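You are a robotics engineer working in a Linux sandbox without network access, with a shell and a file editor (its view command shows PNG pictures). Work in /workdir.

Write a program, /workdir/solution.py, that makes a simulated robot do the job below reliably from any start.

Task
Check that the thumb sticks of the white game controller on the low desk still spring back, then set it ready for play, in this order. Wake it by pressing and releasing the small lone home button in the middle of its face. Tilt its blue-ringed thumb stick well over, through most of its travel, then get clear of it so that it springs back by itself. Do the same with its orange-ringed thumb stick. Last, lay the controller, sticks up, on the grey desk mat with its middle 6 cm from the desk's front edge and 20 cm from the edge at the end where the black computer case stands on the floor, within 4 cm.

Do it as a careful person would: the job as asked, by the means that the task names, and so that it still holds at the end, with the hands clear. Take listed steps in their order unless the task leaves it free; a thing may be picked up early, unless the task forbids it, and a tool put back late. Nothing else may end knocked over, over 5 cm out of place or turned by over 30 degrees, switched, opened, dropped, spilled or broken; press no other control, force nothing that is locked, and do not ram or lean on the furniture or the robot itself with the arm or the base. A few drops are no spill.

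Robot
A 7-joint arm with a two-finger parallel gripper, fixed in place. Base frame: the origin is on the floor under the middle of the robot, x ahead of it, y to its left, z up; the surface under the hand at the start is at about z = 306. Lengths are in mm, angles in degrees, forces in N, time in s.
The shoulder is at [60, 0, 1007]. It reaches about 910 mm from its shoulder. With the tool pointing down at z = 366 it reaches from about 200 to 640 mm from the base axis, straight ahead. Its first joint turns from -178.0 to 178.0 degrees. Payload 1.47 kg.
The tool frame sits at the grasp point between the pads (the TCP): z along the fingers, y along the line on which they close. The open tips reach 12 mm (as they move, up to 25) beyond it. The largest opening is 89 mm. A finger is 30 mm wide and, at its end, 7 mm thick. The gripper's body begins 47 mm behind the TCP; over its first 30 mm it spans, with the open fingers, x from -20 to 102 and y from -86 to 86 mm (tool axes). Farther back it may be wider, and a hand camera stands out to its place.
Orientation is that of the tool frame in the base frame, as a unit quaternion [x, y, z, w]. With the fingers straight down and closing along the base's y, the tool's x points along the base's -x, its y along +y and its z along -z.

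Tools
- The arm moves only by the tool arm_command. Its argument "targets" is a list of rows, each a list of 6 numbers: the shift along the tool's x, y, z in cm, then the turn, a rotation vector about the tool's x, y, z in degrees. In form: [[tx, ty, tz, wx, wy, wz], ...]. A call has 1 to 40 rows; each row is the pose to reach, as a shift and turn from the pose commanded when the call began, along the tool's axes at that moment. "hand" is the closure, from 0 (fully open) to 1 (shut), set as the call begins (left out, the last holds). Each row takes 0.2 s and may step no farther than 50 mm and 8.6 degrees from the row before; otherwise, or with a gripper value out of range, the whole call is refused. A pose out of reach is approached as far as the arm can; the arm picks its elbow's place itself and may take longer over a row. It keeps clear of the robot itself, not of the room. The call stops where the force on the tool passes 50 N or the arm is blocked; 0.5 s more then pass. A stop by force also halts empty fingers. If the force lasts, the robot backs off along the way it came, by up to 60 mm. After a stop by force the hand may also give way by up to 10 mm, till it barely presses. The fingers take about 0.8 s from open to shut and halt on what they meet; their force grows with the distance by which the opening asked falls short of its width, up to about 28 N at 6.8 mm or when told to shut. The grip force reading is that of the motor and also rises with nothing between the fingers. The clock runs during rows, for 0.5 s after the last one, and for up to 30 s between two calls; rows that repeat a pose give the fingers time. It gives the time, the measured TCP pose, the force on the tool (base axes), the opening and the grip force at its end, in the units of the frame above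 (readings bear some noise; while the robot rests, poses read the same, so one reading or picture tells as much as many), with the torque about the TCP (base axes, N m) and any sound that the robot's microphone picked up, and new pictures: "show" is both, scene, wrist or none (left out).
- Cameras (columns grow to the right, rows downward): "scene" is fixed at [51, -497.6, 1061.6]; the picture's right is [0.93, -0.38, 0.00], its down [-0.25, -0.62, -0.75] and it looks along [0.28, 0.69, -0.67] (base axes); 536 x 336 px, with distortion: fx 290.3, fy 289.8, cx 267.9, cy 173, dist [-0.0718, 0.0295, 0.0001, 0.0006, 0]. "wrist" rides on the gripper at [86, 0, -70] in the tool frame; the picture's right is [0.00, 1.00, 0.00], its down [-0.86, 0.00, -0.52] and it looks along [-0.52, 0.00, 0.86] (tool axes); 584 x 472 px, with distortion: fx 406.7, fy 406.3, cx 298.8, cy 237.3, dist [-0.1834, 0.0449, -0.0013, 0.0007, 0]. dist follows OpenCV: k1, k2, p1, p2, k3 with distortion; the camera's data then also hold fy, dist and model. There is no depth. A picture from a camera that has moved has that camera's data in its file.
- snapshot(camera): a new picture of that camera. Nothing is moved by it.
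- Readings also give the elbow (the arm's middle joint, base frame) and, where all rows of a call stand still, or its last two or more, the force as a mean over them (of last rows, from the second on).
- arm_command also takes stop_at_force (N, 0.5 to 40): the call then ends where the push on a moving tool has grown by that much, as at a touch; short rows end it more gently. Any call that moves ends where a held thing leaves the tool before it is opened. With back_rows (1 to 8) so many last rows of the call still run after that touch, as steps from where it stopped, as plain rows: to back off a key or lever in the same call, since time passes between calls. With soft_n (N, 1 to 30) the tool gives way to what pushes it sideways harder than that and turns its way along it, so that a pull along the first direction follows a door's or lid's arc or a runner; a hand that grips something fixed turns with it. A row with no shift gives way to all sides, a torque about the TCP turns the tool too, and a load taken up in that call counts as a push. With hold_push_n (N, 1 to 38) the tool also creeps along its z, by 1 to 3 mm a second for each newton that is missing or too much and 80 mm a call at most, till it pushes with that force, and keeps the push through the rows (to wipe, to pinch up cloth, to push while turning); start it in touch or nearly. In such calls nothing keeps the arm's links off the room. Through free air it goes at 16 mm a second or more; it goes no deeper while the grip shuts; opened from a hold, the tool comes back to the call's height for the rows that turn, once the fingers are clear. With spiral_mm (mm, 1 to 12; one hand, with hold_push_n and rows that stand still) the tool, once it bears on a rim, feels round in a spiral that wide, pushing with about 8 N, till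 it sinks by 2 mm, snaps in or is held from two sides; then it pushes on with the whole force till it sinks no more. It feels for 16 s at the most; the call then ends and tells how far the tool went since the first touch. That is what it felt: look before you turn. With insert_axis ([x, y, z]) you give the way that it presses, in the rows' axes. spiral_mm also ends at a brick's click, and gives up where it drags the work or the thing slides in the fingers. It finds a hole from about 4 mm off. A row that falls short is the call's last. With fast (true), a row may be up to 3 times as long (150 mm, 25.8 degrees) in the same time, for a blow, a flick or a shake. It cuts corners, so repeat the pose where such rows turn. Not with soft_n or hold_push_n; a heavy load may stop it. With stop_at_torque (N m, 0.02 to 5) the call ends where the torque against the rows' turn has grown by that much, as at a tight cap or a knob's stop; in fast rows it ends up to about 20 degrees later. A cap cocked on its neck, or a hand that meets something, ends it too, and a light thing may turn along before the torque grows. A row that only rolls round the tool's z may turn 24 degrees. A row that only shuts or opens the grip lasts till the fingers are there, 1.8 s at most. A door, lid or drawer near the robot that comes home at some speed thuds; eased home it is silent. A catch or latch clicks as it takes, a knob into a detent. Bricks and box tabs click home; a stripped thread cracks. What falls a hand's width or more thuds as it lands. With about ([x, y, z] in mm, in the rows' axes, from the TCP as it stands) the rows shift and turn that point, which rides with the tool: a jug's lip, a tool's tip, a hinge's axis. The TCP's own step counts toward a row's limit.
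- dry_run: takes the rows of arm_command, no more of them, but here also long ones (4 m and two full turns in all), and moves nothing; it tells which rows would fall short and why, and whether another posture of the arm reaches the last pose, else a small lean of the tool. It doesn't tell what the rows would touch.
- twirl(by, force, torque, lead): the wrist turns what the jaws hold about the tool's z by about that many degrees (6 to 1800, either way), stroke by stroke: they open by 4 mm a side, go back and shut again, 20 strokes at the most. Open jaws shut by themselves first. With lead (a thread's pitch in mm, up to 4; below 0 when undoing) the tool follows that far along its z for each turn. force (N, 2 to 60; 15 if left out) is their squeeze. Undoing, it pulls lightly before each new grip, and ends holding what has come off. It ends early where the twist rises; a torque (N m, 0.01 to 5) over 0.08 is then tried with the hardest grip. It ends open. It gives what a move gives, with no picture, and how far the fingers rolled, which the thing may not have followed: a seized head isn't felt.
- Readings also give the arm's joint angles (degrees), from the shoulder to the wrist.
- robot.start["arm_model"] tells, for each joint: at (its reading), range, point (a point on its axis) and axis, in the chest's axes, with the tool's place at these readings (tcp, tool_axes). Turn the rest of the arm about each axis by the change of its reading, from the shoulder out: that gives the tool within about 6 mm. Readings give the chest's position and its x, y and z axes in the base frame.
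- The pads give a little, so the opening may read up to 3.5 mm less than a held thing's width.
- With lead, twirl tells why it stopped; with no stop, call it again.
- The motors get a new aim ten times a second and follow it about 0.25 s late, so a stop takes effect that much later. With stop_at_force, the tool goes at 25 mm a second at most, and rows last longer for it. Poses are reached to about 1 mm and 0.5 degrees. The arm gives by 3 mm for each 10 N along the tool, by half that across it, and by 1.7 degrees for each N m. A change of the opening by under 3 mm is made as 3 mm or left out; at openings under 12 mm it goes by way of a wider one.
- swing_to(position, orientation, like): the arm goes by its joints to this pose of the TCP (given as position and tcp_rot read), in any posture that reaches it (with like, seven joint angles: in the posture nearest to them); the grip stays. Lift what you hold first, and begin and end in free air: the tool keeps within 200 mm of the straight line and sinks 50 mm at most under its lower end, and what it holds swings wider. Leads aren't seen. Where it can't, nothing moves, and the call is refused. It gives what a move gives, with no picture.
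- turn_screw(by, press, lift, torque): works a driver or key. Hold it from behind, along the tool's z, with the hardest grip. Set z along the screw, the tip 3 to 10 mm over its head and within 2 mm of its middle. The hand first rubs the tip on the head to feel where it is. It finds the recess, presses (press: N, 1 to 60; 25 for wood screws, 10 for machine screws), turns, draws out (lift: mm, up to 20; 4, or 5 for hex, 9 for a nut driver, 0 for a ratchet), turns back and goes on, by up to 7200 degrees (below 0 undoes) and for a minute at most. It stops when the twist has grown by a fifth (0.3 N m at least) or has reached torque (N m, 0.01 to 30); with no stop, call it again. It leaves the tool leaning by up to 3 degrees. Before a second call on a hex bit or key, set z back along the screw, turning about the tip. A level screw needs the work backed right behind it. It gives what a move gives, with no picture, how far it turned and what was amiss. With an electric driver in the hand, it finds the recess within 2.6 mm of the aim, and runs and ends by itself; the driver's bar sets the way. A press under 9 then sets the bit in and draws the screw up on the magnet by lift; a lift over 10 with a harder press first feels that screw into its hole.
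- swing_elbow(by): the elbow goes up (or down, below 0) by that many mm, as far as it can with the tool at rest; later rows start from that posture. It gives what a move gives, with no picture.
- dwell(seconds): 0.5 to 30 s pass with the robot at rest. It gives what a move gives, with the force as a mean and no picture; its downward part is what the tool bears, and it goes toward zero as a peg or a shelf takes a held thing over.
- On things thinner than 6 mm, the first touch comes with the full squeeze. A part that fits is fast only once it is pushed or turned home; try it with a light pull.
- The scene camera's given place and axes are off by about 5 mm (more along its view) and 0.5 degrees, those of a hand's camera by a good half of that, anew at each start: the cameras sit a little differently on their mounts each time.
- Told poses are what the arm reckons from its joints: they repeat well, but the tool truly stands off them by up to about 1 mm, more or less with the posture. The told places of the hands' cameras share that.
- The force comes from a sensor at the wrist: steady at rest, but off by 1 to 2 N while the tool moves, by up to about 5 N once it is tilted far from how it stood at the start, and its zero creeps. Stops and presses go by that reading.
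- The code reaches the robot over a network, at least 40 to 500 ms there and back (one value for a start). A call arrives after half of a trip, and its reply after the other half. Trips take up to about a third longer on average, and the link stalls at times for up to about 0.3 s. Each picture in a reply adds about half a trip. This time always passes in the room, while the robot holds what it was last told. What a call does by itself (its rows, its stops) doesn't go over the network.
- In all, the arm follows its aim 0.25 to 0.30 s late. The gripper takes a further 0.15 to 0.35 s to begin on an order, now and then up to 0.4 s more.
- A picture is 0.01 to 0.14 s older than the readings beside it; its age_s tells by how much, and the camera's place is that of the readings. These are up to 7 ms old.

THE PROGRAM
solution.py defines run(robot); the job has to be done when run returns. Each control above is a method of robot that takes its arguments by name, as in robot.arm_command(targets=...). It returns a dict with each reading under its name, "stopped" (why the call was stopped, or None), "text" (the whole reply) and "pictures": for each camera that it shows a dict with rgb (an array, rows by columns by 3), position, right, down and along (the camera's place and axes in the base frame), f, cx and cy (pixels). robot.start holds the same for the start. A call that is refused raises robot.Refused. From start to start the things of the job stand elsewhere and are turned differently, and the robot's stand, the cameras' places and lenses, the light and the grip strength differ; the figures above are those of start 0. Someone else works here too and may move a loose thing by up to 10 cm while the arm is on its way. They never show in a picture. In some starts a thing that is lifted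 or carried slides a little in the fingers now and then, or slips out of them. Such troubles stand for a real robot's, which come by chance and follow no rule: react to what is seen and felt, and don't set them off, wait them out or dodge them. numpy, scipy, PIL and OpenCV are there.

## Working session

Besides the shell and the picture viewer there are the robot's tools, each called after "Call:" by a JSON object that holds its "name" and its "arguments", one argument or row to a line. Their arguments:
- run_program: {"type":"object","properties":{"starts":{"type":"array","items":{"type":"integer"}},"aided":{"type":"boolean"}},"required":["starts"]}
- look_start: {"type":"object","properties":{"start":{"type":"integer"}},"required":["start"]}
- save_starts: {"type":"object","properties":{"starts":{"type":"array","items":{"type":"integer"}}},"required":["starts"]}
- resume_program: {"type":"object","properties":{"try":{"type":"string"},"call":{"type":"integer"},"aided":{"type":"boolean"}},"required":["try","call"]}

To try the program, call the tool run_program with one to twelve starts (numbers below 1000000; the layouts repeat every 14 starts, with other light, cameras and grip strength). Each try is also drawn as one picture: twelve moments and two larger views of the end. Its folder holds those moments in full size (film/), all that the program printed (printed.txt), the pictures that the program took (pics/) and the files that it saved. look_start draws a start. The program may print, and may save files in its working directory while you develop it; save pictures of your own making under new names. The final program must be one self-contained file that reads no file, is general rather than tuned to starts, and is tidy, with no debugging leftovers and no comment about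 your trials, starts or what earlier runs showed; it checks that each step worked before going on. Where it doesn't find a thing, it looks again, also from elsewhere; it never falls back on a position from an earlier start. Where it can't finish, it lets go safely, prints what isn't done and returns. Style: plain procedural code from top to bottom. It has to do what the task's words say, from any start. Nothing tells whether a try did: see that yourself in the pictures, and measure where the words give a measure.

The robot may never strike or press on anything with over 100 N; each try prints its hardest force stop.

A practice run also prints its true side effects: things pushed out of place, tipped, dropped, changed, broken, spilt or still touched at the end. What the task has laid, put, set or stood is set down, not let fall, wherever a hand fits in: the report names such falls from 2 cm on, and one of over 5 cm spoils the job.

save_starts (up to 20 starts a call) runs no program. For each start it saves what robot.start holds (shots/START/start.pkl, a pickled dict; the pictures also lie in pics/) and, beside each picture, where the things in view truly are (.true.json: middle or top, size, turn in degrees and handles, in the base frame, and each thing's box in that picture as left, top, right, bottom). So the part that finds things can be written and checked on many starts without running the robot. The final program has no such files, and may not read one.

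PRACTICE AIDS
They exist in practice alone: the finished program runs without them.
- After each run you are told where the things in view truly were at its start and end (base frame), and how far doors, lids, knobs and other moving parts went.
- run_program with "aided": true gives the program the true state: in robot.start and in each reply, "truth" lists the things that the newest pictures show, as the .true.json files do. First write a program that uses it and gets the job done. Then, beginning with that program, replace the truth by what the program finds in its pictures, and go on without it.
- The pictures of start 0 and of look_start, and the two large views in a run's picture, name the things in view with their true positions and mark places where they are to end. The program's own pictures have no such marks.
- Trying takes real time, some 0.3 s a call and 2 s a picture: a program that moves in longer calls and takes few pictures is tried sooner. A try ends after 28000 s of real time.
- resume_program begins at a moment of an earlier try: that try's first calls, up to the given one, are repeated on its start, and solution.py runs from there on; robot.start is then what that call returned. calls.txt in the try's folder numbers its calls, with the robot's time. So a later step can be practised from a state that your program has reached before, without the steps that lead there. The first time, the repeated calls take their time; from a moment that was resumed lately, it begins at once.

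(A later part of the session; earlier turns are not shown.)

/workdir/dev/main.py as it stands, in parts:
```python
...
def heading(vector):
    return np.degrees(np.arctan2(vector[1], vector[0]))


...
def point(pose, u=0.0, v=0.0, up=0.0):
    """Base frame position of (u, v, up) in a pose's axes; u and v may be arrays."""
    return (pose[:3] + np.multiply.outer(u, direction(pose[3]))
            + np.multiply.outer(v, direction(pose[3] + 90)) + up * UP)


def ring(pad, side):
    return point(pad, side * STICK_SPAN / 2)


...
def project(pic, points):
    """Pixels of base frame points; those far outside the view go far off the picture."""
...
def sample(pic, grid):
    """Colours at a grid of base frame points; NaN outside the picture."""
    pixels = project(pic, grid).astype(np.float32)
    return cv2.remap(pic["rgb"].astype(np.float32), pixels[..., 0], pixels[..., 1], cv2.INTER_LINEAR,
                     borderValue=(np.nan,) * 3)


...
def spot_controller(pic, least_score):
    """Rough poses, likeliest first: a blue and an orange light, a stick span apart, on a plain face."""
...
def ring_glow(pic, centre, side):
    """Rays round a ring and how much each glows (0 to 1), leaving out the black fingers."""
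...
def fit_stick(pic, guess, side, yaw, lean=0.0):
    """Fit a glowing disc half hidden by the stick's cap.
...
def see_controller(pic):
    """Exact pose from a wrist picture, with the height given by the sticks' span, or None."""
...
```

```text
truly, at the start (base frame, mm): orange thumb stick middle [508.0, 153.0, 360.0], turned to -0.0 degrees (shut 0.0, open 22.0); game controller middle [480.0, 163.0, 330.0], turned -45.0 degrees; desk mat top [594.0, 49.0, 309.0], turned -45.0 degrees; controller one button middle [522.0, 137.0, 351.0], slid to -0.0 (shut 0.0, open 2.0); controller two button middle [535.0, 138.0, 351.0], slid to -0.0 (shut 0.0, open 2.0); controller three button middle [523.0, 149.0, 351.0], slid to -0.0 (shut 0.0, open 2.0); controller four button middle [535.0, 150.0, 351.0], slid to -0.0 (shut 0.0, open 2.0); decimal key middle [656.0, 90.0, 332.0], slid to -0.0 (shut 0.0, open 4.0); keypad zero key middle [643.0, 103.0, 332.0], slid to -0.0 (shut 0.0, open 4.0); keypad enter key middle [675.0, 83.0, 333.0], slid to -0.0 (shut 0.0, open 4.0); forward arrow key middle [627.0, 120.0, 332.0], slid to -0.0 (shut 0.0, open 4.0); next bumper middle [541.0, 167.0, 346.0], slid to -0.0 (shut 0.0, open 1.0); mouse middle [722.0, 26.0, 329.0], turned -54.0 degrees; down arrow key middle [614.0, 133.0, 332.0], slid to -0.0 (shut 0.0, open 4.0); keypad three key middle [669.0, 102.0, 333.0], slid to -0.0 (shut 0.0, open 4.0); throttle trigger middle [547.0, 167.0, 337.0], slid to -0.0 (shut 0.0, open 4.0)
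truly, at the end (base frame, mm): controller home button middle [593.0, 89.0, 351.0], slid to -0.0 (shut 0.0, open 2.0); blue thumb stick middle [562.0, 100.0, 360.0], turned to -0.1 degrees (shut 0.0, open 22.0); orange thumb stick middle [603.0, 60.0, 360.0], turned to -0.2 degrees (shut 0.0, open 22.0); game controller middle [574.0, 69.0, 330.0], turned -45.0 degrees; desk mat top [594.0, 50.0, 309.0], turned -45.0 degrees; direction pad middle [555.0, 120.0, 351.0], slid to -0.0 (shut 0.0, open 2.0); back bumper middle [578.0, 130.0, 346.0], slid to -0.0 (shut 0.0, open 1.0); controller three button middle [618.0, 56.0, 351.0], slid to -0.0 (shut 0.0, open 2.0); controller one button middle [617.0, 44.0, 351.0], slid to -0.0 (shut 0.0, open 2.0); controller four button middle [630.0, 57.0, 351.0], slid to -0.0 (shut 0.0, open 2.0); brake trigger middle [579.0, 136.0, 337.0], slid to -0.0 (shut 0.0, open 4.0); controller two button middle [629.0, 45.0, 351.0], slid to -0.0 (shut 0.0, open 2.0); next bumper middle [635.0, 74.0, 346.0], slid to -0.0 (shut 0.0, open 1.0); down arrow key middle [614.0, 133.0, 332.0], slid to -0.0 (shut 0.0, open 4.0); back arrow key middle [601.0, 147.0, 332.0], slid to -0.0 (shut 0.0, open 4.0); forward arrow key middle [627.0, 120.0, 332.0], slid to -0.0 (shut 0.0, open 4.0)
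truly, parts that move: orange thumb stick turns from 0 (shut) to 22 (open) degrees: -0 at the start, -1.2 to 22 on the way, -0.2 at the end; controller one button slides from 0 (shut) to 2 (open) mm: -0 at the start, -0 to -0 on the way, -0 at the end; controller two button slides from 0 (shut) to 2 (open) mm: -0 at the start, -0 to -0 on the way, -0 at the end; controller three button slides from 0 (shut) to 2 (open) mm: -0 at the start, -0 to -0 on the way, -0 at the end; controller four button slides from 0 (shut) to 2 (open) mm: -0 at the start, -0 to -0 on the way, -0 at the end; decimal key slides from 0 (shut) to 4 (open) mm: -0 at the start, -0 to -0 on the way, -0 at the end; keypad zero key slides from 0 (shut) to 4 (open) mm: -0 at the start, -0 to -0 on the way, -0 at the end; keypad enter key slides from 0 (shut) to 4 (open) mm: -0 at the start, -0 to -0 on the way, -0 at the end
Done: the controller is awake, both sticks spring back, and it lies at its place.

start 4108: the program ran to its end; ended at 134 s after 55 calls; force stops 0; side effects: none; picture: runs/018_start4108/film.png
truly, at the start (base frame, mm): controller home button middle [464.0, 147.0, 351.0], slid to -0.0 (shut 0.0, open 2.0); blue thumb stick middle [433.0, 159.0, 360.0], turned to -0.0 degrees (shut 0.0, open 22.0); orange thumb stick middle [473.0, 118.0, 360.0], turned to -0.0 degrees (shut 0.0, open 22.0); game controller middle [445.0, 127.0, 330.0], turned -45.0 degrees; desk mat top [559.0, 14.0, 309.0], turned -45.0 degrees; controller one button middle [487.0, 102.0, 351.0], slid to -0.0 (shut 0.0, open 2.0); controller two button middle [499.0, 103.0, 351.0], slid to -0.0 (shut 0.0, open 2.0); controller three button middle [488.0, 114.0, 351.0], slid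 to -0.0 (shut 0.0, open 2.0); controller four button middle [500.0, 115.0, 351.0], slid to -0.0 (shut 0.0, open 2.0); next bumper middle [505.0, 132.0, 346.0], slid to -0.0 (shut 0.0, open 1.0); direction pad middle [426.0, 178.0, 351.0], slid to -0.0 (shut 0.0, open 2.0)
truly, at the end (base frame, mm): controller home button middle [559.0, 54.0, 351.0], slid to -0.0 (shut 0.0, open 2.0); blue thumb stick middle [528.0, 67.0, 360.0], turned to -0.1 degrees (shut 0.0, open 22.0); orange thumb stick middle [568.0, 26.0, 360.0], turned to -0.1 degrees (shut 0.0, open 22.0); game controller middle [540.0, 35.0, 330.0], turned -45.0 degrees; desk mat top [559.0, 14.0, 309.0], turned -45.0 degrees; direction pad middle [521.0, 86.0, 351.0], slid to -0.0 (shut 0.0, open 2.0); back bumper middle [544.0, 96.0, 346.0], slid to -0.0 (shut 0.0, open 1.0); controller three button middle [583.0, 22.0, 351.0], slid to -0.0 (shut 0.0, open 2.0); controller one button middle [582.0, 10.0, 351.0], slid to -0.0 (shut 0.0, open 2.0); controller four button middle [595.0, 22.0, 351.0], slid to -0.0 (shut 0.0, open 2.0); brake trigger middle [545.0, 102.0, 337.0], slid to -0.0 (shut 0.0, open 4.0); controller two button middle [594.0, 10.0, 351.0], slid to -0.0 (shut 0.0, open 2.0); next bumper middle [600.0, 39.0, 346.0], slid to -0.0 (shut 0.0, open 1.0); back arrow key middle [566.0, 111.0, 332.0], slid to -0.0 (shut 0.0, open 4.0); down arrow key middle [579.0, 98.0, 332.0], slid to -0.0 (shut 0.0, open 4.0); forward arrow key middle [592.0, 85.0, 332.0], slid to -0.0 (shut 0.0, open 4.0)
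truly, parts that move: controller home button slides from 0 (shut) to 2 (open) mm: -0 at the start, -0 to 1.5 on the way, -0 at the end; blue thumb stick turns from 0 (shut) to 22 (open) degrees: -0 at the start, -1.5 to 22 on the way, -0.1 at the end; orange thumb stick turns from 0 (shut) to 22 (open) degrees: -0 at the start, -1.4 to 22 on the way, -0.1 at the end; controller one button slides from 0 (shut) to 2 (open) mm: -0 at the start, -0 to -0 on the way, -0 at the end; controller two button slides from 0 (shut) to 2 (open) mm: -0 at the start, -0 to -0 on the way, -0 at the end; controller three button slides from 0 (shut) to 2 (open) mm: -0 at the start, -0 to -0 on the way, -0 at the end; controller four button slides from 0 (shut) to 2 (open) mm: -0 at the start, -0 to -0 on the way, -0 at the end; next bumper slides from 0 (shut) to 1 (open) mm: -0 at the start, -0 to -0 on the way, -0 at the end
Done: the controller is awake, both sticks spring back, and it lies at its place.

start 4109: the program ran to its end; ended at 116 s after 58 calls; force stops 0; side effects: none; picture: runs/018_start4109/film.png
truly, at the start (base frame, mm): controller home button middle [464.0, 217.0, 351.0], slid to -0.0 (shut 0.0, open 2.0); blue thumb stick middle [433.0, 229.0, 360.0], turned to -0.0 degrees (shut 0.0, open 22.0); orange thumb stick middle [473.0, 189.0, 360.0], turned to -0.0 degrees (shut 0.0, open 22.0); game controller middle [445.0, 198.0, 330.0], turned -45.0 degrees; desk mat top [559.0, 85.0, 309.0], turned -45.0 degrees; controller two button middle [499.0, 173.0, 351.0], slid to -0.0 (shut 0.0, open 2.0); controller one button middle [487.0, 173.0, 351.0], slid to -0.0 (shut 0.0, open 2.0); controller four button middle [500.0,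 185.0, 351.0], slid to -0.0 (shut 0.0, open 2.0); controller three button middle [488.0, 185.0, 351.0], slid to -0.0 (shut 0.0, open 2.0); decimal key middle [621.0, 125.0, 332.0], slid to -0.0 (shut 0.0, open 4.0); keypad zero key middle [608.0, 139.0, 332.0], slid to -0.0 (shut 0.0, open 4.0); back mouse button middle [661.0, 82.0, 330.0], slid to -0.0 (shut 0.0, open 1.0); keypad enter key middle [640.0, 118.0, 333.0], slid to -0.0 (shut 0.0, open 4.0); forward arrow key middle [591.0, 155.0, 332.0], slid to -0.0 (shut 0.0, open 4.0); down arrow key middle [579.0, 169.0, 332.0], slid to -0.0 (shut 0.0, open 4.0); keypad three key middle [634.0, 138.0, 333.0], slid to -0.0 (shut 0.0, open 4.0)
truly, at the end (base frame, mm): controller home button middle [559.0, 126.0, 351.0], slid to -0.0 (shut 0.0, open 2.0); blue thumb stick middle [528.0, 138.0, 360.0], turned to -0.0 degrees (shut 0.0, open 22.0); orange thumb stick middle [568.0, 98.0, 360.0], turned to -0.1 degrees (shut 0.0, open 22.0); game controller middle [539.0, 107.0, 330.0], turned -45.0 degrees; desk mat top [559.0, 85.0, 309.0], turned -45.0 degrees; direction pad middle [521.0, 157.0, 351.0], slid to -0.0 (shut 0.0, open 2.0); back bumper middle [544.0, 168.0, 346.0], slid to -0.0 (shut 0.0, open 1.0); controller three button middle [583.0, 94.0, 351.0], slid to -0.0 (shut 0.0, open 2.0); controller one button middle [582.0, 82.0, 351.0], slid to -0.0 (shut 0.0, open 2.0); controller four button middle [595.0, 94.0, 351.0], slid to -0.0 (shut 0.0, open 2.0); brake trigger middle [545.0, 174.0, 337.0], slid to -0.0 (shut 0.0, open 4.0); controller two button middle [594.0, 82.0, 351.0], slid to -0.0 (shut 0.0, open 2.0); next bumper middle [600.0, 111.0, 346.0], slid to -0.0 (shut 0.0, open 1.0);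 back arrow key middle [566.0, 182.0, 332.0], slid to -0.0 (shut 0.0, open 4.0); down arrow key middle [579.0, 169.0, 332.0], slid to -0.0 (shut 0.0, open 4.0); forward arrow key middle [592.0, 155.0, 332.0], slid to -0.0 (shut 0.0, open 4.0)
truly, parts that move: controller home button slides from 0 (shut) to 2 (open) mm: -0 at the start, -0 to 1.5 on the way, -0 at the end; blue thumb stick turns from 0 (shut) to 22 (open) degrees: -0 at the start, -1.7 to 21.7 on the way, -0 at the end; orange thumb stick turns from 0 (shut) to 22 (open) degrees: -0 at the start, -1.6 to 22 on the way, -0.1 at the end; controller two button slides from 0 (shut) to 2 (open) mm: -0 at the start, -0 to -0 on the way, -0 at the end; controller one button slides from 0 (shut) to 2 (open) mm: -0 at the start, -0 to -0 on the way, -0 at the end; controller four button slides from 0 (shut) to 2 (open) mm: -0 at the start, -0 to -0 on the way, -0 at the end; controller three button slides from 0 (shut) to 2 (open) mm: -0 at the start, -0 to -0 on the way, -0 at the end; decimal key slides from 0 (shut) to 4 (open) mm: -0 at the start, -0 to -0 on the way, -0 at the end
Done: the controller is awake, both sticks spring back, and it lies at its place.

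start 4110: the program ran to its end; ended at 121 s after 59 calls; force stops 0; side effects: none; picture: runs/018_start4110/film.png
truly, at the start (base frame, mm): controller home button middle [499.0, 182.0, 351.0], slid to -0.0 (shut 0.0, open 2.0); blue thumb stick middle [468.0, 194.0, 360.0], turned to -0.0 degrees (shut 0.0, open 22.0); orange thumb stick middle [508.0, 154.0, 360.0], turned to -0.0 degrees (shut 0.0, open 22.0); game controller middle [480.0, 163.0, 330.0], turned -45.0 degrees; desk mat top [594.0, 50.0, 309.0], turned -45.0 degrees; direction pad middle [461.0, 213.0, 351.0], slid to -0.0 (shut 0.0, open 2.0); headset middle [321.0, 396.0, 370.0], turned -45.0 degrees; back bumper middle [484.0, 223.0, 346.0], slid to -0.0 (shut 0.0, open 1.0); brake trigger middle [485.0, 230.0, 337.0], slid to -0.0 (shut 0.0, open 4.0); alt key middle [451.0, 303.0, 332.0], slid to -0.0 (shut 0.0, open 4.0); menu key middle [435.0, 319.0, 332.0], slid to -0.0 (shut 0.0, open 4.0); control key middle [419.0, 336.0, 332.0], slid to -0.0 (shut 0.0, open 4.0); controller one button middle [522.0, 137.0, 351.0], slid to -0.0 (shut 0.0, open 2.0); space key middle [499.0, 252.0, 332.0], slid to -0.0 (shut 0.0, open 4.0); letter z key middle [460.0, 320.0, 333.0], slid to -0.0 (shut 0.0, open 4.0); letter x key middle [472.0, 307.0, 333.0], slid to -0.0 (shut 0.0, open 4.0)
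truly, at the end (base frame, mm): controller home button middle [596.0, 90.0, 351.0], slid to -0.0 (shut 0.0, open 2.0); blue thumb stick middle [564.0, 101.0, 360.0], turned to -0.2 degrees (shut 0.0, open 22.0); orange thumb stick middle [605.0, 62.0, 360.0], turned to -0.1 degrees (shut 0.0, open 22.0); game controller middle [577.0, 70.0, 330.0], turned -45.0 degrees; desk mat top [594.0, 50.0, 309.0], turned -45.0 degrees; direction pad middle [557.0, 121.0, 351.0], slid to -0.0 (shut 0.0, open 2.0); back bumper middle [580.0, 131.0, 346.0], slid to -0.0 (shut 0.0, open 1.0); controller three button middle [620.0, 57.0, 351.0], slid to -0.0 (shut 0.0, open 2.0); controller one button middle [619.0, 45.0, 351.0], slid to -0.0 (shut 0.0, open 2.0); controller four button middle [632.0, 58.0, 351.0], slid to -0.0 (shut 0.0, open 2.0); brake trigger middle [581.0, 138.0, 337.0], slid to -0.0 (shut 0.0, open 4.0); controller two button middle [631.0, 46.0, 351.0], slid to -0.0 (shut 0.0, open 2.0); next bumper middle [637.0, 75.0, 346.0], slid to -0.0 (shut 0.0, open 1.0); down arrow key middle [614.0, 133.0, 332.0], slid to -0.0 (shut 0.0, open 4.0); back arrow key middle [601.0, 147.0, 332.0], slid to -0.0 (shut 0.0, open 4.0); forward arrow key middle [627.0, 120.0, 332.0], slid to -0.0 (shut 0.0, open 4.0)
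truly, parts that move: controller home button slides from 0 (shut) to 2 (open) mm: -0 at the start, -0 to 1.5 on the way, -0 at the end; blue thumb stick turns from 0 (shut) to 22 (open) degrees: -0 at the start, -1.1 to 22 on the way, -0.2 at the end; orange thumb stick turns from 0 (shut) to 22 (open) degrees: -0 at the start, -1.6 to 22 on the way, -0.1 at the end; direction pad slides from 0 (shut) to 2 (open) mm: -0 at the start, -0 to -0 on the way, -0 at the end; back bumper slides from 0 (shut) to 1 (open) mm: -0 at the start, -0 to -0 on the way, -0 at the end; brake trigger slides from 0 (shut) to 4 (open) mm: -0 at the start, -0 to -0 on the way, -0 at the end; alt key slides from 0 (shut) to 4 (open) mm: -0 at the start, -0 to -0 on the way, -0 at the end; menu key slides from 0 (shut) to 4 (open) mm: -0 at the start, -0 to -0 on the way, -0 at the end
Done: the controller is awake, both sticks spring back, and it lies at its place.

start 4111: the program ran to its end; ended at 128 s after 51 calls; force stops 0; side effects: none; picture: runs/018_start4111/film.png
truly, at the start (base frame, mm): controller home button middle [464.0, 147.0, 351.0], slid to -0.0 (shut 0.0, open 2.0); blue thumb stick middle [433.0, 159.0, 360.0], turned to -0.0 degrees (shut 0.0, open 22.0); orange thumb stick middle [473.0, 118.0, 360.0], turned to -0.0 degrees (shut 0.0, open 22.0); game controller middle [445.0, 127.0, 330.0], turned -45.0 degrees; desk mat top [559.0, 14.0, 309.0], turned -45.0 degrees; controller one button middle [487.0, 102.0, 351.0], slid to -0.0 (shut 0.0, open 2.0); controller two button middle [499.0, 103.0, 351.0], slid to -0.0 (shut 0.0, open 2.0); controller three button middle [488.0, 114.0, 351.0], slid to -0.0 (shut 0.0, open 2.0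); controller four button middle [500.0, 115.0, 351.0], slid to -0.0 (shut 0.0, open 2.0); next bumper middle [505.0, 132.0, 346.0], slid to -0.0 (shut 0.0, open 1.0); direction pad middle [426.0, 178.0, 351.0], slid to -0.0 (shut 0.0, open 2.0); back bumper middle [449.0, 188.0, 346.0], slid to -0.0 (shut 0.0, open 1.0); second control key middle [546.0, 132.0, 332.0], slid to -0.0 (shut 0.0, open 4.0); function key middle [529.0, 150.0, 332.0], slid to -0.0 (shut 0.0, open 4.0); back arrow key middle [566.0, 111.0, 332.0], slid to -0.0 (shut 0.0, open 4.0); second alt key middle [512.0, 167.0, 332.0], slid to -0.0 (shut 0.0, open 4.0)
truly, at the end (base frame, mm): controller home button middle [557.0, 54.0, 351.0], slid to -0.0 (shut 0.0, open 2.0); blue thumb stick middle [526.0, 65.0, 360.0], turned to -0.2 degrees (shut 0.0, open 22.0); orange thumb stick middle [567.0, 25.0, 360.0], turned to -0.1 degrees (shut 0.0, open 22.0); game controller middle [538.0, 34.0, 330.0], turned -44.0 degrees; desk mat top [559.0, 14.0, 309.0], turned -45.0 degrees; direction pad middle [519.0, 84.0, 351.0], slid to -0.0 (shut 0.0, open 2.0); back bumper middle [542.0, 95.0, 346.0], slid to -0.0 (shut 0.0, open 1.0); controller three button middle [582.0, 21.0, 351.0], slid to -0.0 (shut 0.0, open 2.0); controller one button middle [581.0, 9.0, 351.0], slid to -0.0 (shut 0.0, open 2.0); controller four button middle [594.0, 22.0, 351.0], slid to -0.0 (shut 0.0, open 2.0); brake trigger middle [542.0, 101.0, 337.0], slid to -0.0 (shut 0.0, open 4.0); controller two button middle [593.0, 10.0, 351.0], slid to -0.0 (shut 0.0, open 2.0); next bumper middle [599.0, 39.0, 346.0], slid to -0.0 (shut 0.0, open 1.0); back arrow key middle [566.0, 111.0, 332.0], slid to -0.0 (shut 0.0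, open 4.0); down arrow key middle [579.0, 98.0, 332.0], slid to -0.0 (shut 0.0, open 4.0); forward arrow key middle [592.0, 85.0, 332.0], slid to -0.0 (shut 0.0, open 4.0)
truly, parts that move: controller home button slides from 0 (shut) to 2 (open) mm: -0 at the start, -0 to -0 on the way, -0 at the end; blue thumb stick turns from 0 (shut) to 22 (open) degrees: -0 at the start, -1 to 22 on the way, -0.2 at the end; orange thumb stick turns from 0 (shut) to 22 (open) degrees: -0 at the start, -1.5 to 22 on the way, -0.1 at the end; controller one button slides from 0 (shut) to 2 (open) mm: -0 at the start, -0 to -0 on the way, -0 at the end; controller two button slides from 0 (shut) to 2 (open) mm: -0 at the start, -0 to -0 on the way, -0 at the end; controller three button slides from 0 (shut) to 2 (open) mm: -0 at the start, -0 to -0 on the way, -0 at the end; controller four button slides from 0 (shut) to 2 (open) mm: -0 at the start, -0 to -0 on the way, -0 at the end; next bumper slides from 0 (shut) to 1 (open) mm: -0 at the start, -0 to -0 on the way, -0 at the end
Done: the controller is awake, both sticks spring back, and it lies at its place.

start 4112: the program ran to its end; ended at 124 s after 43 calls; force stops 0; side effects: none; picture: runs/018_start4112/film.png
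truly, at the start (base frame, mm): controller home button middle [464.0, 217.0, 351.0], slid to -0.0 (shut 0.0, open 2.0); blue thumb stick middle [433.0, 229.0, 360.0], turned to -0.0 degrees (shut 0.0, open 22.0); orange thumb stick middle [473.0, 189.0, 360.0], turned to -0.0 degrees (shut 0.0, open 22.0); game controller middle [445.0, 198.0, 330.0], turned -45.0 degrees; desk mat top [559.0, 85.0, 309.0], turned -45.0 degrees; direction pad middle [426.0, 248.0, 351.0], slid to -0.0 (shut 0.0, open 2.0); headset middle [286.0, 431.0, 370.0], turned -45.0 degrees; back bumper middle [449.0, 259.0, 346.0], slid to -0.0 (shut 0.0, open 1.0); brake trigger middle [449.0, 265.0, 337.0], slid to -0.0 (shut 0.0, open 4.0); alt key middle [416.0, 338.0, 332.0], slid to -0.0 (shut 0.0, open 4.0); menu key middle [400.0, 355.0, 332.0], slid to -0.0 (shut 0.0, open 4.0); control key middle [383.0, 371.0, 332.0], slid to -0.0 (shut 0.0, open 4.0); letter z key middle [424.0, 356.0, 333.0], slid to -0.0 (shut 0.0, open 4.0); letter x key middle [437.0, 342.0, 333.0], slid to -0.0 (shut 0.0, open 4.0); space key middle [464.0, 288.0, 332.0], slid to -0.0 (shut 0.0, open 4.0); shift key middle [403.0, 378.0, 333.0], slid to -0.0 (shut 0.0, open 4.0)
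truly, at the end (base frame, mm): controller home button middle [464.0, 217.0, 351.0], slid to -0.0 (shut 0.0, open 2.0); blue thumb stick middle [433.0, 229.0, 360.0], turned to -0.0 degrees (shut 0.0, open 22.0); orange thumb stick middle [473.0, 189.0, 360.0], turned to -0.0 degrees (shut 0.0, open 22.0); game controller middle [445.0, 198.0, 330.0], turned -45.0 degrees; desk mat top [559.0, 85.0, 309.0], turned -45.0 degrees; direction pad middle [426.0, 248.0, 351.0], slid to -0.0 (shut 0.0, open 2.0); controller one button middle [487.0, 173.0, 351.0], slid to -0.0 (shut 0.0, open 2.0); controller three button middle [488.0, 185.0, 351.0], slid to -0.0 (shut 0.0, open 2.0); controller two button middle [499.0, 173.0, 351.0], slid to -0.0 (shut 0.0, open 2.0); back bumper middle [449.0, 259.0, 346.0], slid to -0.0 (shut 0.0, open 1.0); controller four button middle [500.0, 185.0, 351.0], slid to -0.0 (shut 0.0, open 2.0); next bumper middle [505.0, 202.0, 346.0], slid to -0.0 (shut 0.0, open 1.0); brake trigger middle [449.0, 265.0, 337.0], slid to -0.0 (shut 0.0, open 4.0); throttle trigger middle [512.0, 203.0, 337.0], slid to -0.0 (shut 0.0, open 4.0); space key middle [464.0, 288.0, 332.0], slid to -0.0 (shut 0.0, open 4.0); second alt key middle [512.0, 237.0, 332.0], slid to -0.0 (shut 0.0, open 4.0)
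truly, parts that move: controller home button slides from 0 (shut) to 2 (open) mm: -0 at the start, -0 to -0 on the way, -0 at the end; blue thumb stick turns from 0 (shut) to 22 (open) degrees: -0 at the start, -0 to -0 on the way, -0 at the end; orange thumb stick turns from 0 (shut) to 22 (open) degrees: -0 at the start, -0 to -0 on the way, -0 at the end; direction pad slides from 0 (shut) to 2 (open) mm: -0 at the start, -0 to -0 on the way, -0 at the end; back bumper slides from 0 (shut) to 1 (open) mm: -0 at the start, -0 to -0 on the way, -0 at the end; brake trigger slides from 0 (shut) to 4 (open) mm: -0 at the start, -0 to -0 on the way, -0 at the end; alt key slides from 0 (shut) to 4 (open) mm: -0 at the start, -0 to -0 on the way, -0 at the end; menu key slides from 0 (shut) to 4 (open) mm: -0 at the start, -0 to -0 on the way, -0 at the end
Stopped: the controller cannot be looked at closely. Not done: wake the controller, try the blue stick, try the orange stick, lay it on the mat.
```

View /workdir/runs/018_start4112/film.png

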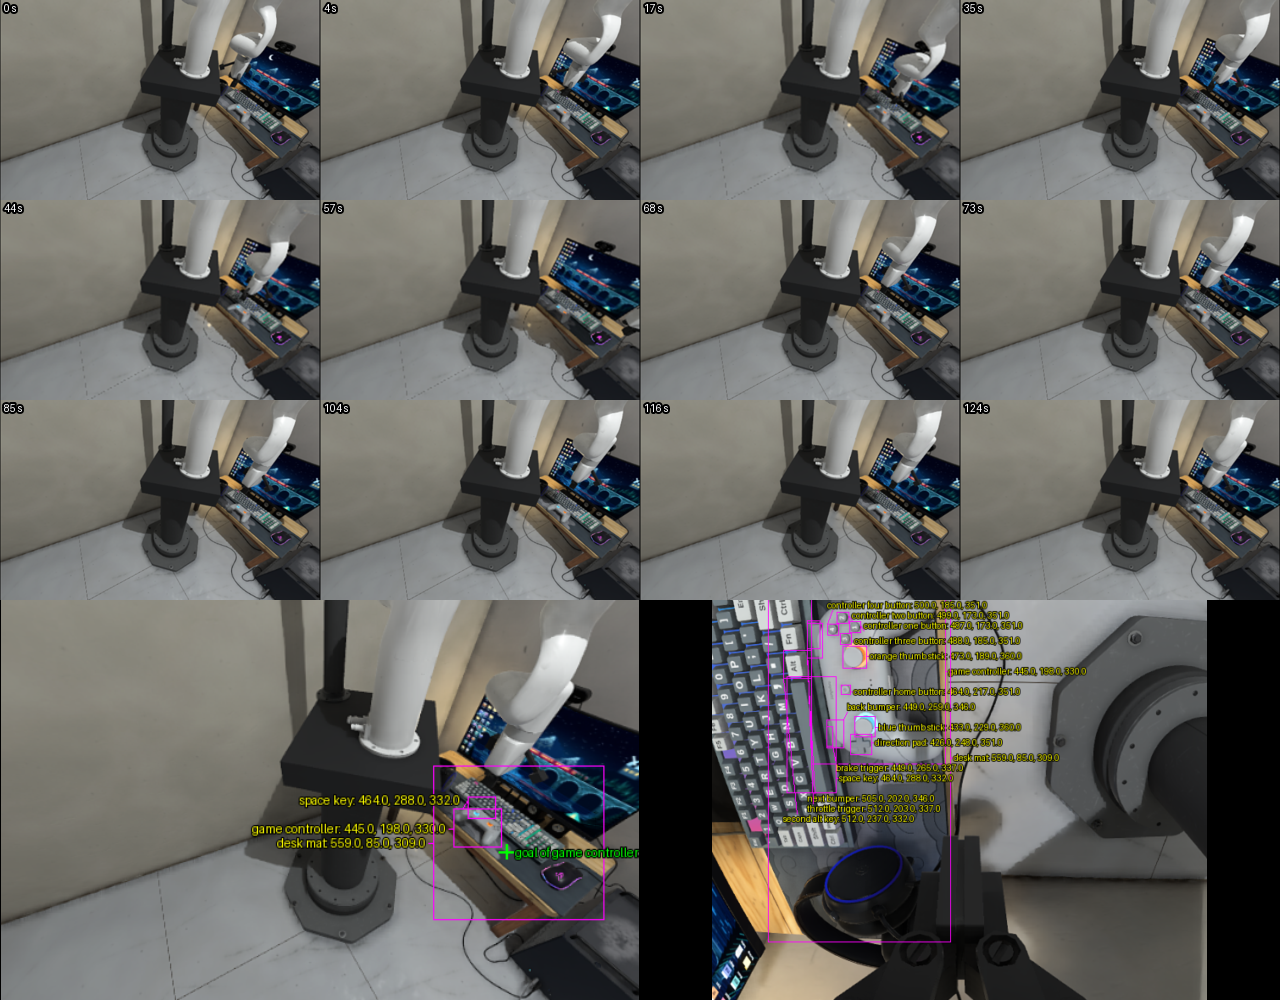

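```bash
cd /workdir && cat runs/018_start4112/calls.txt | tr '\n' ';' | sed 's/ s arm_command//g'; echo; cat > /tmp/b.py <<'EOF'
import json,glob,cv2,numpy as np,os,sys
sys.path.insert(0,'dev'); import main as M
np.set_printoptions(precision=1,suppress=True,linewidth=200)
d='runs/018_start4112/pics/'
def load(f):
    j=json.load(open(f)); j['rgb']=cv2.imread(f[:-5]+'.png')[...,::-1].copy(); j['position']=np.array(j['position']); return j
for f in sorted(glob.glob(d+'*_wrist.json')):
    j=load(f); print(os.path.basename(f), j['position'], round(M.heading(j['right'])), M.see_controller(j), len(M.spot_controller(j,7)))
print({k:v for k,v in j.items() if k!='rgb'})
EOF
python3 /tmp/b.py
```

```text
1 1.4;2 3.9;3 9.8 s swing_to;4 12.5;5 16.9;6 20.2;7 24.0;8 26.7;9 28.6 s swing_to;10 30.9;11 34.6;12 37.3;13 39.2 s swing_to;14 41.5;15 44.1;16 46.9;17 50.3;18 53.0;19 57.2;20 60.7;21 64.9;22 67.5;23 70.5;24 73.5;25 75.4 s swing_to;26 77.7;27 82.0;28 84.7;29 86.8 s swing_to;30 89.1;31 93.2;32 95.9;33 97.9 s swing_to;34 100.2;35 104.3;36 106.9;37 109.0 s swing_to;38 111.3;39 115.5;40 118.2;41 120.3 s swing_to;42 121.9;43 123.4;
000_wrist.json [226.5 246.6 621.6] 90 [456.4 207.2 346.3 -46.8] 2
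001_wrist.json [226.9 246.4 631.2] 90 [453.3 207.3 349.7 -45.6] 2
002_wrist.json [287.4 190.6 631.1] 76 [452.6 207.8 349.5 -46.7] 3
005_wrist.json [442.4 121.4 579.5] 173 [453.3 207.7 353.3 -44.8] 2
006_wrist.json [539.  215.2 553.8] -85 [452.8 210.9 352.9 -45.2] 1
008_wrist.json [500.8 162.3 512.5] -135 None 1
009_wrist.json [500.9 162.1 631.7] -135 [453.7 209.5 357.7 -44.9] 1
010_wrist.json [430.1 108.9 631.1] -137 [452.1 209.  356.1 -45.8] 2
012_wrist.json [499.5 158.7 517. ] -136 None 1
013_wrist.json [499.3 157.7 631.3] -136 None 1
014_wrist.json [432.2 102.8 632. ] -139 [452.4 209.  356.4 -46.4] 3
016_wrist.json [498.7 159.4 515.9] -136 [453.7 209.5 352.7 -44.8] 1
019_wrist.json [389.   76.2 634.1] 175 [451.9 207.3 354.7 -44.7] 3
020_wrist.json [527.  -65.4 633. ] 175 [454.5 203.6 356.9 -45.3] 1
022_wrist.json [ 597.4 -134.   634. ] 175 None 0
025_wrist.json [496.1 166.4 495.1] -135 None 2
026_wrist.json [495.  166.  631.8] -135 [453.5 209.4 358.2 -44.6] 3
027_wrist.json [427.9 106.5 630.8] -138 None 2
028_wrist.json [375.3 -82.1 631.4] -163 [450.4 201.6 359.9 -47. ] 2
029_wrist.json [423.2 101.1 631.4] -138 [452.3 209.2 356.  -46.7] 1
031_wrist.json [491.9 163.7 497.4] -137 None 2
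032_wrist.json [491.  164.4 632. ] -137 None 3
033_wrist.json [430.9 100.8 630.9] -140 [452.5 208.4 357.7 -46.9] 1
035_wrist.json [491.  164.2 500.9] -137 None 2
036_wrist.json [491.3 164.1 630.5] -137 None 3
037_wrist.json [431.2 100.6 630.8] -140 [452.  208.4 357.9 -46.4] 1
039_wrist.json [491.5 163.8 500.8] -136 None 2
040_wrist.json [491.3 163.7 631.6] -136 [453.6 209.3 359.3 -44.8] 3
041_wrist.json [426.1 105.9 631.2] -139 [452.1 208.8 356.7 -46.2] 2
043_wrist.json [492.  165.1 498.2] -136 None 2
044_wrist.json [490.8 165.3 631. ] -136 None 3
045_wrist.json [431.1 101.5 631.7] -140 [452.3 209.  356.4 -46.1] 1
{'position': array([431.1, 101.5, 631.7]), 'right': [-0.7636, -0.6458, -0.0007], 'down': [-0.5518, 0.6519, 0.5202], 'along': [-0.3354, 0.3975, -0.8541], 'f': 406.7, 'cx': 298.8, 'cy': 237.3, 'fy': 406.3, 'dist': [-0.1834, 0.0449, -0.0013, 0.0007, 0], 'model': 'radial', 'age_s': 0.023}
```

```bash
cd /workdir && cat > /tmp/c.py <<'EOF'
import json,glob,cv2,numpy as np,os,sys
sys.path.insert(0,'dev'); import main as M
np.set_printoptions(precision=1,suppress=True,linewidth=200)
d='runs/018_start4112/pics/'
def load(f):
    j=json.load(open(f)); j['rgb']=cv2.imread(f[:-5]+'.png')[...,::-1].copy(); j['position']=np.array(j['position']); return j
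pad=np.array([453.5,209.5,353,-45.])
rows=[]
for n in ('008','016','025','032','002'):
    j=load(d+n+'_wrist.json'); tiles=[]
    for side in (-1,1):
        c=M.project(j,[M.ring(pad,side)])[0]; r=int(22*j['f']/np.linalg.norm(M.ring(pad,side)-j['position']))
        t=cv2.getRectSubPix(j['rgb'],(2*r,2*r),tuple(map(float,c)))
        t=cv2.resize(t,(240,240),interpolation=cv2.INTER_NEAREST)
        ch=side*(t[...,0].astype(int)-t[...,2]); 
        tiles+= [t[...,::-1], cv2.applyColorMap(np.uint8(np.clip(ch+60,0,255)),cv2.COLORMAP_JET)]
        g=M.ring_glow(j,M.ring(pad,side),side)
        print(n,side,None if g is None else (len(g[1]),g[1].sum().round()), M.fit_stick(j,M.ring(pad,side),side,-45), np.percentile(ch,[35,80,90,95,99]), t.reshape(-1,3)[np.argsort(ch.ravel())[-1500]])
    rows.append(np.hstack(tiles))
cv2.imwrite('/tmp/m.png',np.vstack(rows))
EOF
python3 /tmp/c.py
```

```text
008 -1 (2098, np.float64(190.0)) None [ 16.  23.  31.  49. 136.] [131 211 227]
008 1 (3284, np.float64(385.0)) (array([473.6, 189.6, 353. ]), np.float64(-0.2255677841512609)) [-11.  -3.   4.  66.  96.] [255 228 163]
016 -1 (2032, np.float64(267.0)) (array([433.7, 229.3, 353. ]), np.float64(-0.15932738272168318)) [ 16.  22.  30.  54. 142.] [129 209 226]
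016 1 (3149, np.float64(369.0)) (array([473.7, 189.5, 353. ]), np.float64(-0.05403387668024282)) [-11.   0.   7.  68. 103.] [255 218 155]
025 -1 (2514, np.float64(262.0)) None [ 15.  22.  32.  51. 141.] [149 243 250]
025 1 (2774, np.float64(307.0)) (array([473.7, 189.5, 353. ]), np.float64(-0.09332730103448417)) [-11.   0.   8.  64.  99.] [215 157 119]
032 -1 (2005, np.float64(155.0)) None [20. 25. 34. 41. 89.] [176 218 229]
032 1 (2481, np.float64(428.0)) (array([473.4, 189.8, 353. ]), np.float64(-0.048716702205537116)) [-12.  -5.  26.  57.  77.] [253 238 183]
002 -1 (1604, np.float64(223.0)) (array([431. , 227.7, 353. ]), np.float64(-1.00012905984113)) [ 18.  23.  39.  54. 122.] [ 96 166 184]
002 1 (1300, np.float64(273.0)) (array([469.8, 187.4, 353. ]), np.float64(2.6191949765215568)) [-12.  -6.  35.  88. 172.] [237 170 101]
```

View /tmp/m.png

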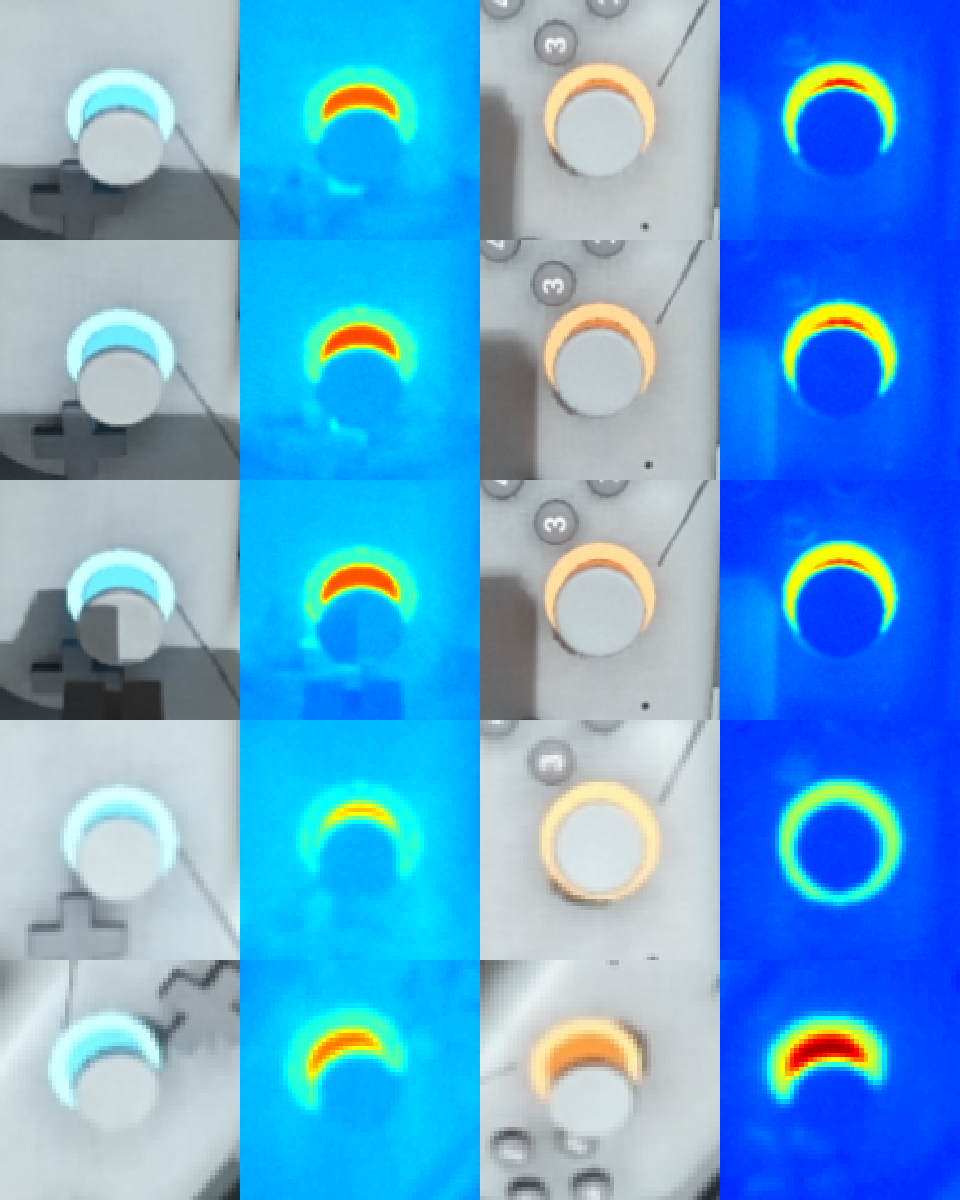

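View /workdir/runs/018_start4112/pics/025_wrist.png

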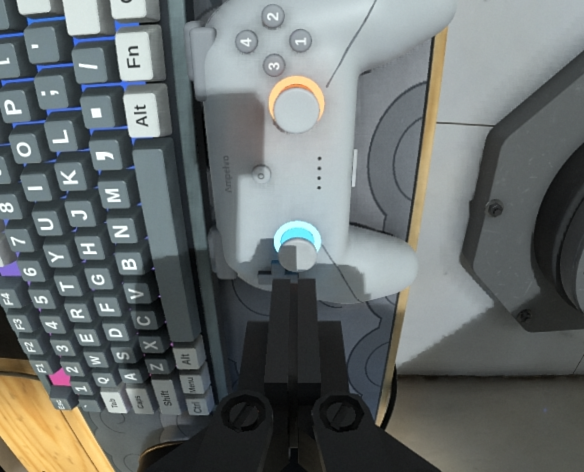

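Call:
{"name": "save_starts", "arguments": {
  "starts": [4112,5001,5002,5003,5004,5005,5006,5007,5008,5009,5010,5011,5012,5013,5014,5015,5016,5017,5018,5019]
}}

```text
shots/4112: start.pkl, pics/000_scene.true.json, pics/000_wrist.true.json
shots/5001: start.pkl, pics/000_scene.true.json, pics/000_wrist.true.json
shots/5002: start.pkl, pics/000_scene.true.json, pics/000_wrist.true.json
shots/5003: start.pkl, pics/000_scene.true.json, pics/000_wrist.true.json
shots/5004: start.pkl, pics/000_scene.true.json, pics/000_wrist.true.json
shots/5005: start.pkl, pics/000_scene.true.json, pics/000_wrist.true.json
shots/5006: start.pkl, pics/000_scene.true.json, pics/000_wrist.true.json
shots/5007: start.pkl, pics/000_scene.true.json, pics/000_wrist.true.json
shots/5008: start.pkl, pics/000_scene.true.json, pics/000_wrist.true.json
shots/5009: start.pkl, pics/000_scene.true.json, pics/000_wrist.true.json
shots/5010: start.pkl, pics/000_scene.true.json, pics/000_wrist.true.json
shots/5011: start.pkl, pics/000_scene.true.json, pics/000_wrist.true.json
shots/5012: start.pkl, pics/000_scene.true.json, pics/000_wrist.true.json
shots/5013: start.pkl, pics/000_scene.true.json, pics/000_wrist.true.json
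shots/5014: start.pkl, pics/000_scene.true.json, pics/000_wrist.true.json
shots/5015: start.pkl, pics/000_scene.true.json, pics/000_wrist.true.json
shots/5016: start.pkl, pics/000_scene.true.json, pics/000_wrist.true.json
shots/5017: start.pkl, pics/000_scene.true.json, pics/000_wrist.true.json
shots/5018: start.pkl, pics/000_scene.true.json, pics/000_wrist.true.json
shots/5019: start.pkl, pics/000_scene.true.json, pics/000_wrist.true.json
```

```bash
cd /workdir && cat > dev/expo.py <<'EOF'
import json,glob,cv2,numpy as np,os,sys
sys.path.insert(0,'dev'); import main as M
np.set_printoptions(precision=0,suppress=True,linewidth=200)
def load(f):
    j=json.load(open(f)); j['rgb']=cv2.imread(f[:-5]+'.png')[...,::-1].copy(); j['position']=np.array(j['position']); return j
out=[]
for r in sorted(glob.glob('runs/01[03468]_start*')):
    for f in sorted(glob.glob(r+'/pics/*_wrist.json')):
        j=json.load(open(f))
        if 485<j['position'][2]<505:
            j=load(f); pads=M.spot_controller(j,7); pad=M.see_controller(j)
            if pad is None: pad=np.array([453.5,209.5,353,-45.])
            a=np.radians(np.arange(-50,51,10))
            rim=M.sample(j,M.point(pad,(-28.25+8.8*np.cos(a))[None],(8.8*np.sin(a))[None])).mean((0,1))
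            well=M.sample(j,M.point(pad,(-28.25+5.5*np.cos(a/3))[None],(5.5*np.sin(a/3))[None])).mean((0,1))
            face=M.sample(j,M.point(pad,*np.meshgrid(np.arange(-5,10.),np.arange(-5,5.)))).mean((0,1))
            s0=load(r+'/pics/000_wrist.json')['rgb']
            out.append((rim[0],r[5:],rim,well,face,s0.mean((0,1)))); break
out.sort(key=lambda e:e[0])
for e in out[:5]+out[len(out)//2:len(out)//2+1]+out[-8:]: print(*e[1:])
EOF
python3 dev/expo.py
```

```text
013_start213 [ 91. 167. 176.] [ 47. 124. 157.] [ 98. 102. 106.] [59. 62. 66.]
016_start309 [ 97. 168. 179.] [ 53. 130. 159.] [102. 107. 117.] [57. 60. 67.]
018_start4102 [104. 215. 250.] [ 62. 161. 209.] [128. 131. 129.] [73. 75. 75.]
018_start4106 [105. 196. 219.] [ 60. 148. 189.] [123. 122. 126.] [82. 80. 82.]
016_start303 [105. 211. 252.] [ 62. 155. 209.] [125. 124. 131.] [80. 77. 80.]
010_start101 [125. 229. 247.] [ 68. 174. 220.] [136. 139. 141.] [71. 75. 78.]
014_start252 [169. 244. 246.] [ 90. 199. 240.] [153. 150. 148.] [90. 88. 88.]
018_start4104 [172. 254. 255.] [ 93. 220. 254.] [180. 180. 184.] [91. 90. 93.]
010_start106 [174. 254. 254.] [ 94. 213. 246.] [174. 177. 184.] [100.  92.  85.]
014_start50 [175. 255. 255.] [ 94. 217. 254.] [170. 178. 185.] [95. 95. 93.]
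014_start255 [175. 255. 255.] [ 93. 210. 255.] [167. 171. 182.] [88. 84. 82.]
013_start210 [184. 241. 244.] [ 98. 207. 241.] [171. 171. 175.] [83. 77. 73.]
013_start212 [196. 254. 255.] [105. 225. 254.] [183. 186. 183.] [ 90.  96. 100.]
018_start4112 [207. 255. 255.] [112. 243. 255.] [186. 198. 201.] [114. 119. 122.]
```

```bash
cd /workdir && cp dev/main.py dev/main_v1.py && cat > /tmp/well.py <<'EOF'
import json,glob,cv2,numpy as np,os,sys
sys.path.insert(0,'dev'); import main as M
np.set_printoptions(precision=0,suppress=True,linewidth=200)
def load(f):
    j=json.load(open(f)); j['rgb']=cv2.imread(f[:-5]+'.png')[...,::-1].copy(); j['position']=np.array(j['position']); return j
# radial profile of the blue ring's red channel -> radius of the well
for r in ('016_start307','018_start4104','013_start212','016_start309'):
    for f in sorted(glob.glob('runs/'+r+'/pics/*_wrist.json')):
        j=json.load(open(f))
        if 485<j['position'][2]<505:
            j=load(f); pad=M.see_controller(j); rr=np.arange(5,11.6,0.5)
            a=np.radians(np.arange(-40,41,5))
            p=M.sample(j,M.point(pad,-28.25+np.outer(rr,np.cos(a)),np.outer(rr,np.sin(a)))).mean(1)
            print(r,p[:,0],p[:,2]-p[:,0]); break
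print(rr.tolist())
EOF
python3 /tmp/well.py; nproc
```

```text
016_start307 [ 61.  61.  61.  66.  88. 102. 101. 102. 109. 109.  95.  97. 106. 110.] [128. 127. 126. 126. 128. 130. 132. 130. 118.  89.  50.  21.  10.   7.]
018_start4104 [ 93.  94.  95. 105. 139. 164. 170. 171. 173. 178. 159. 148. 157. 161.] [161. 160. 156. 142. 114.  91.  84.  83.  82.  74.  56.  32.  19.  15.]
013_start212 [104. 105. 106. 114. 149. 185. 195. 196. 197. 195. 165. 151. 159. 164.] [150. 149. 146. 133. 103.  70.  60.  58.  58.  54.  43.  26.  16.  13.]
016_start309 [53. 53. 52. 57. 77. 93. 95. 95. 98. 96. 83. 81. 87. 90.] [106. 106. 105. 100.  94.  89.  86.  84.  79.  66.  47.  30.  22.  20.]
[5.0, 5.5, 6.0, 6.5, 7.0, 7.5, 8.0, 8.5, 9.0, 9.5, 10.0, 10.5, 11.0, 11.5]
2
```

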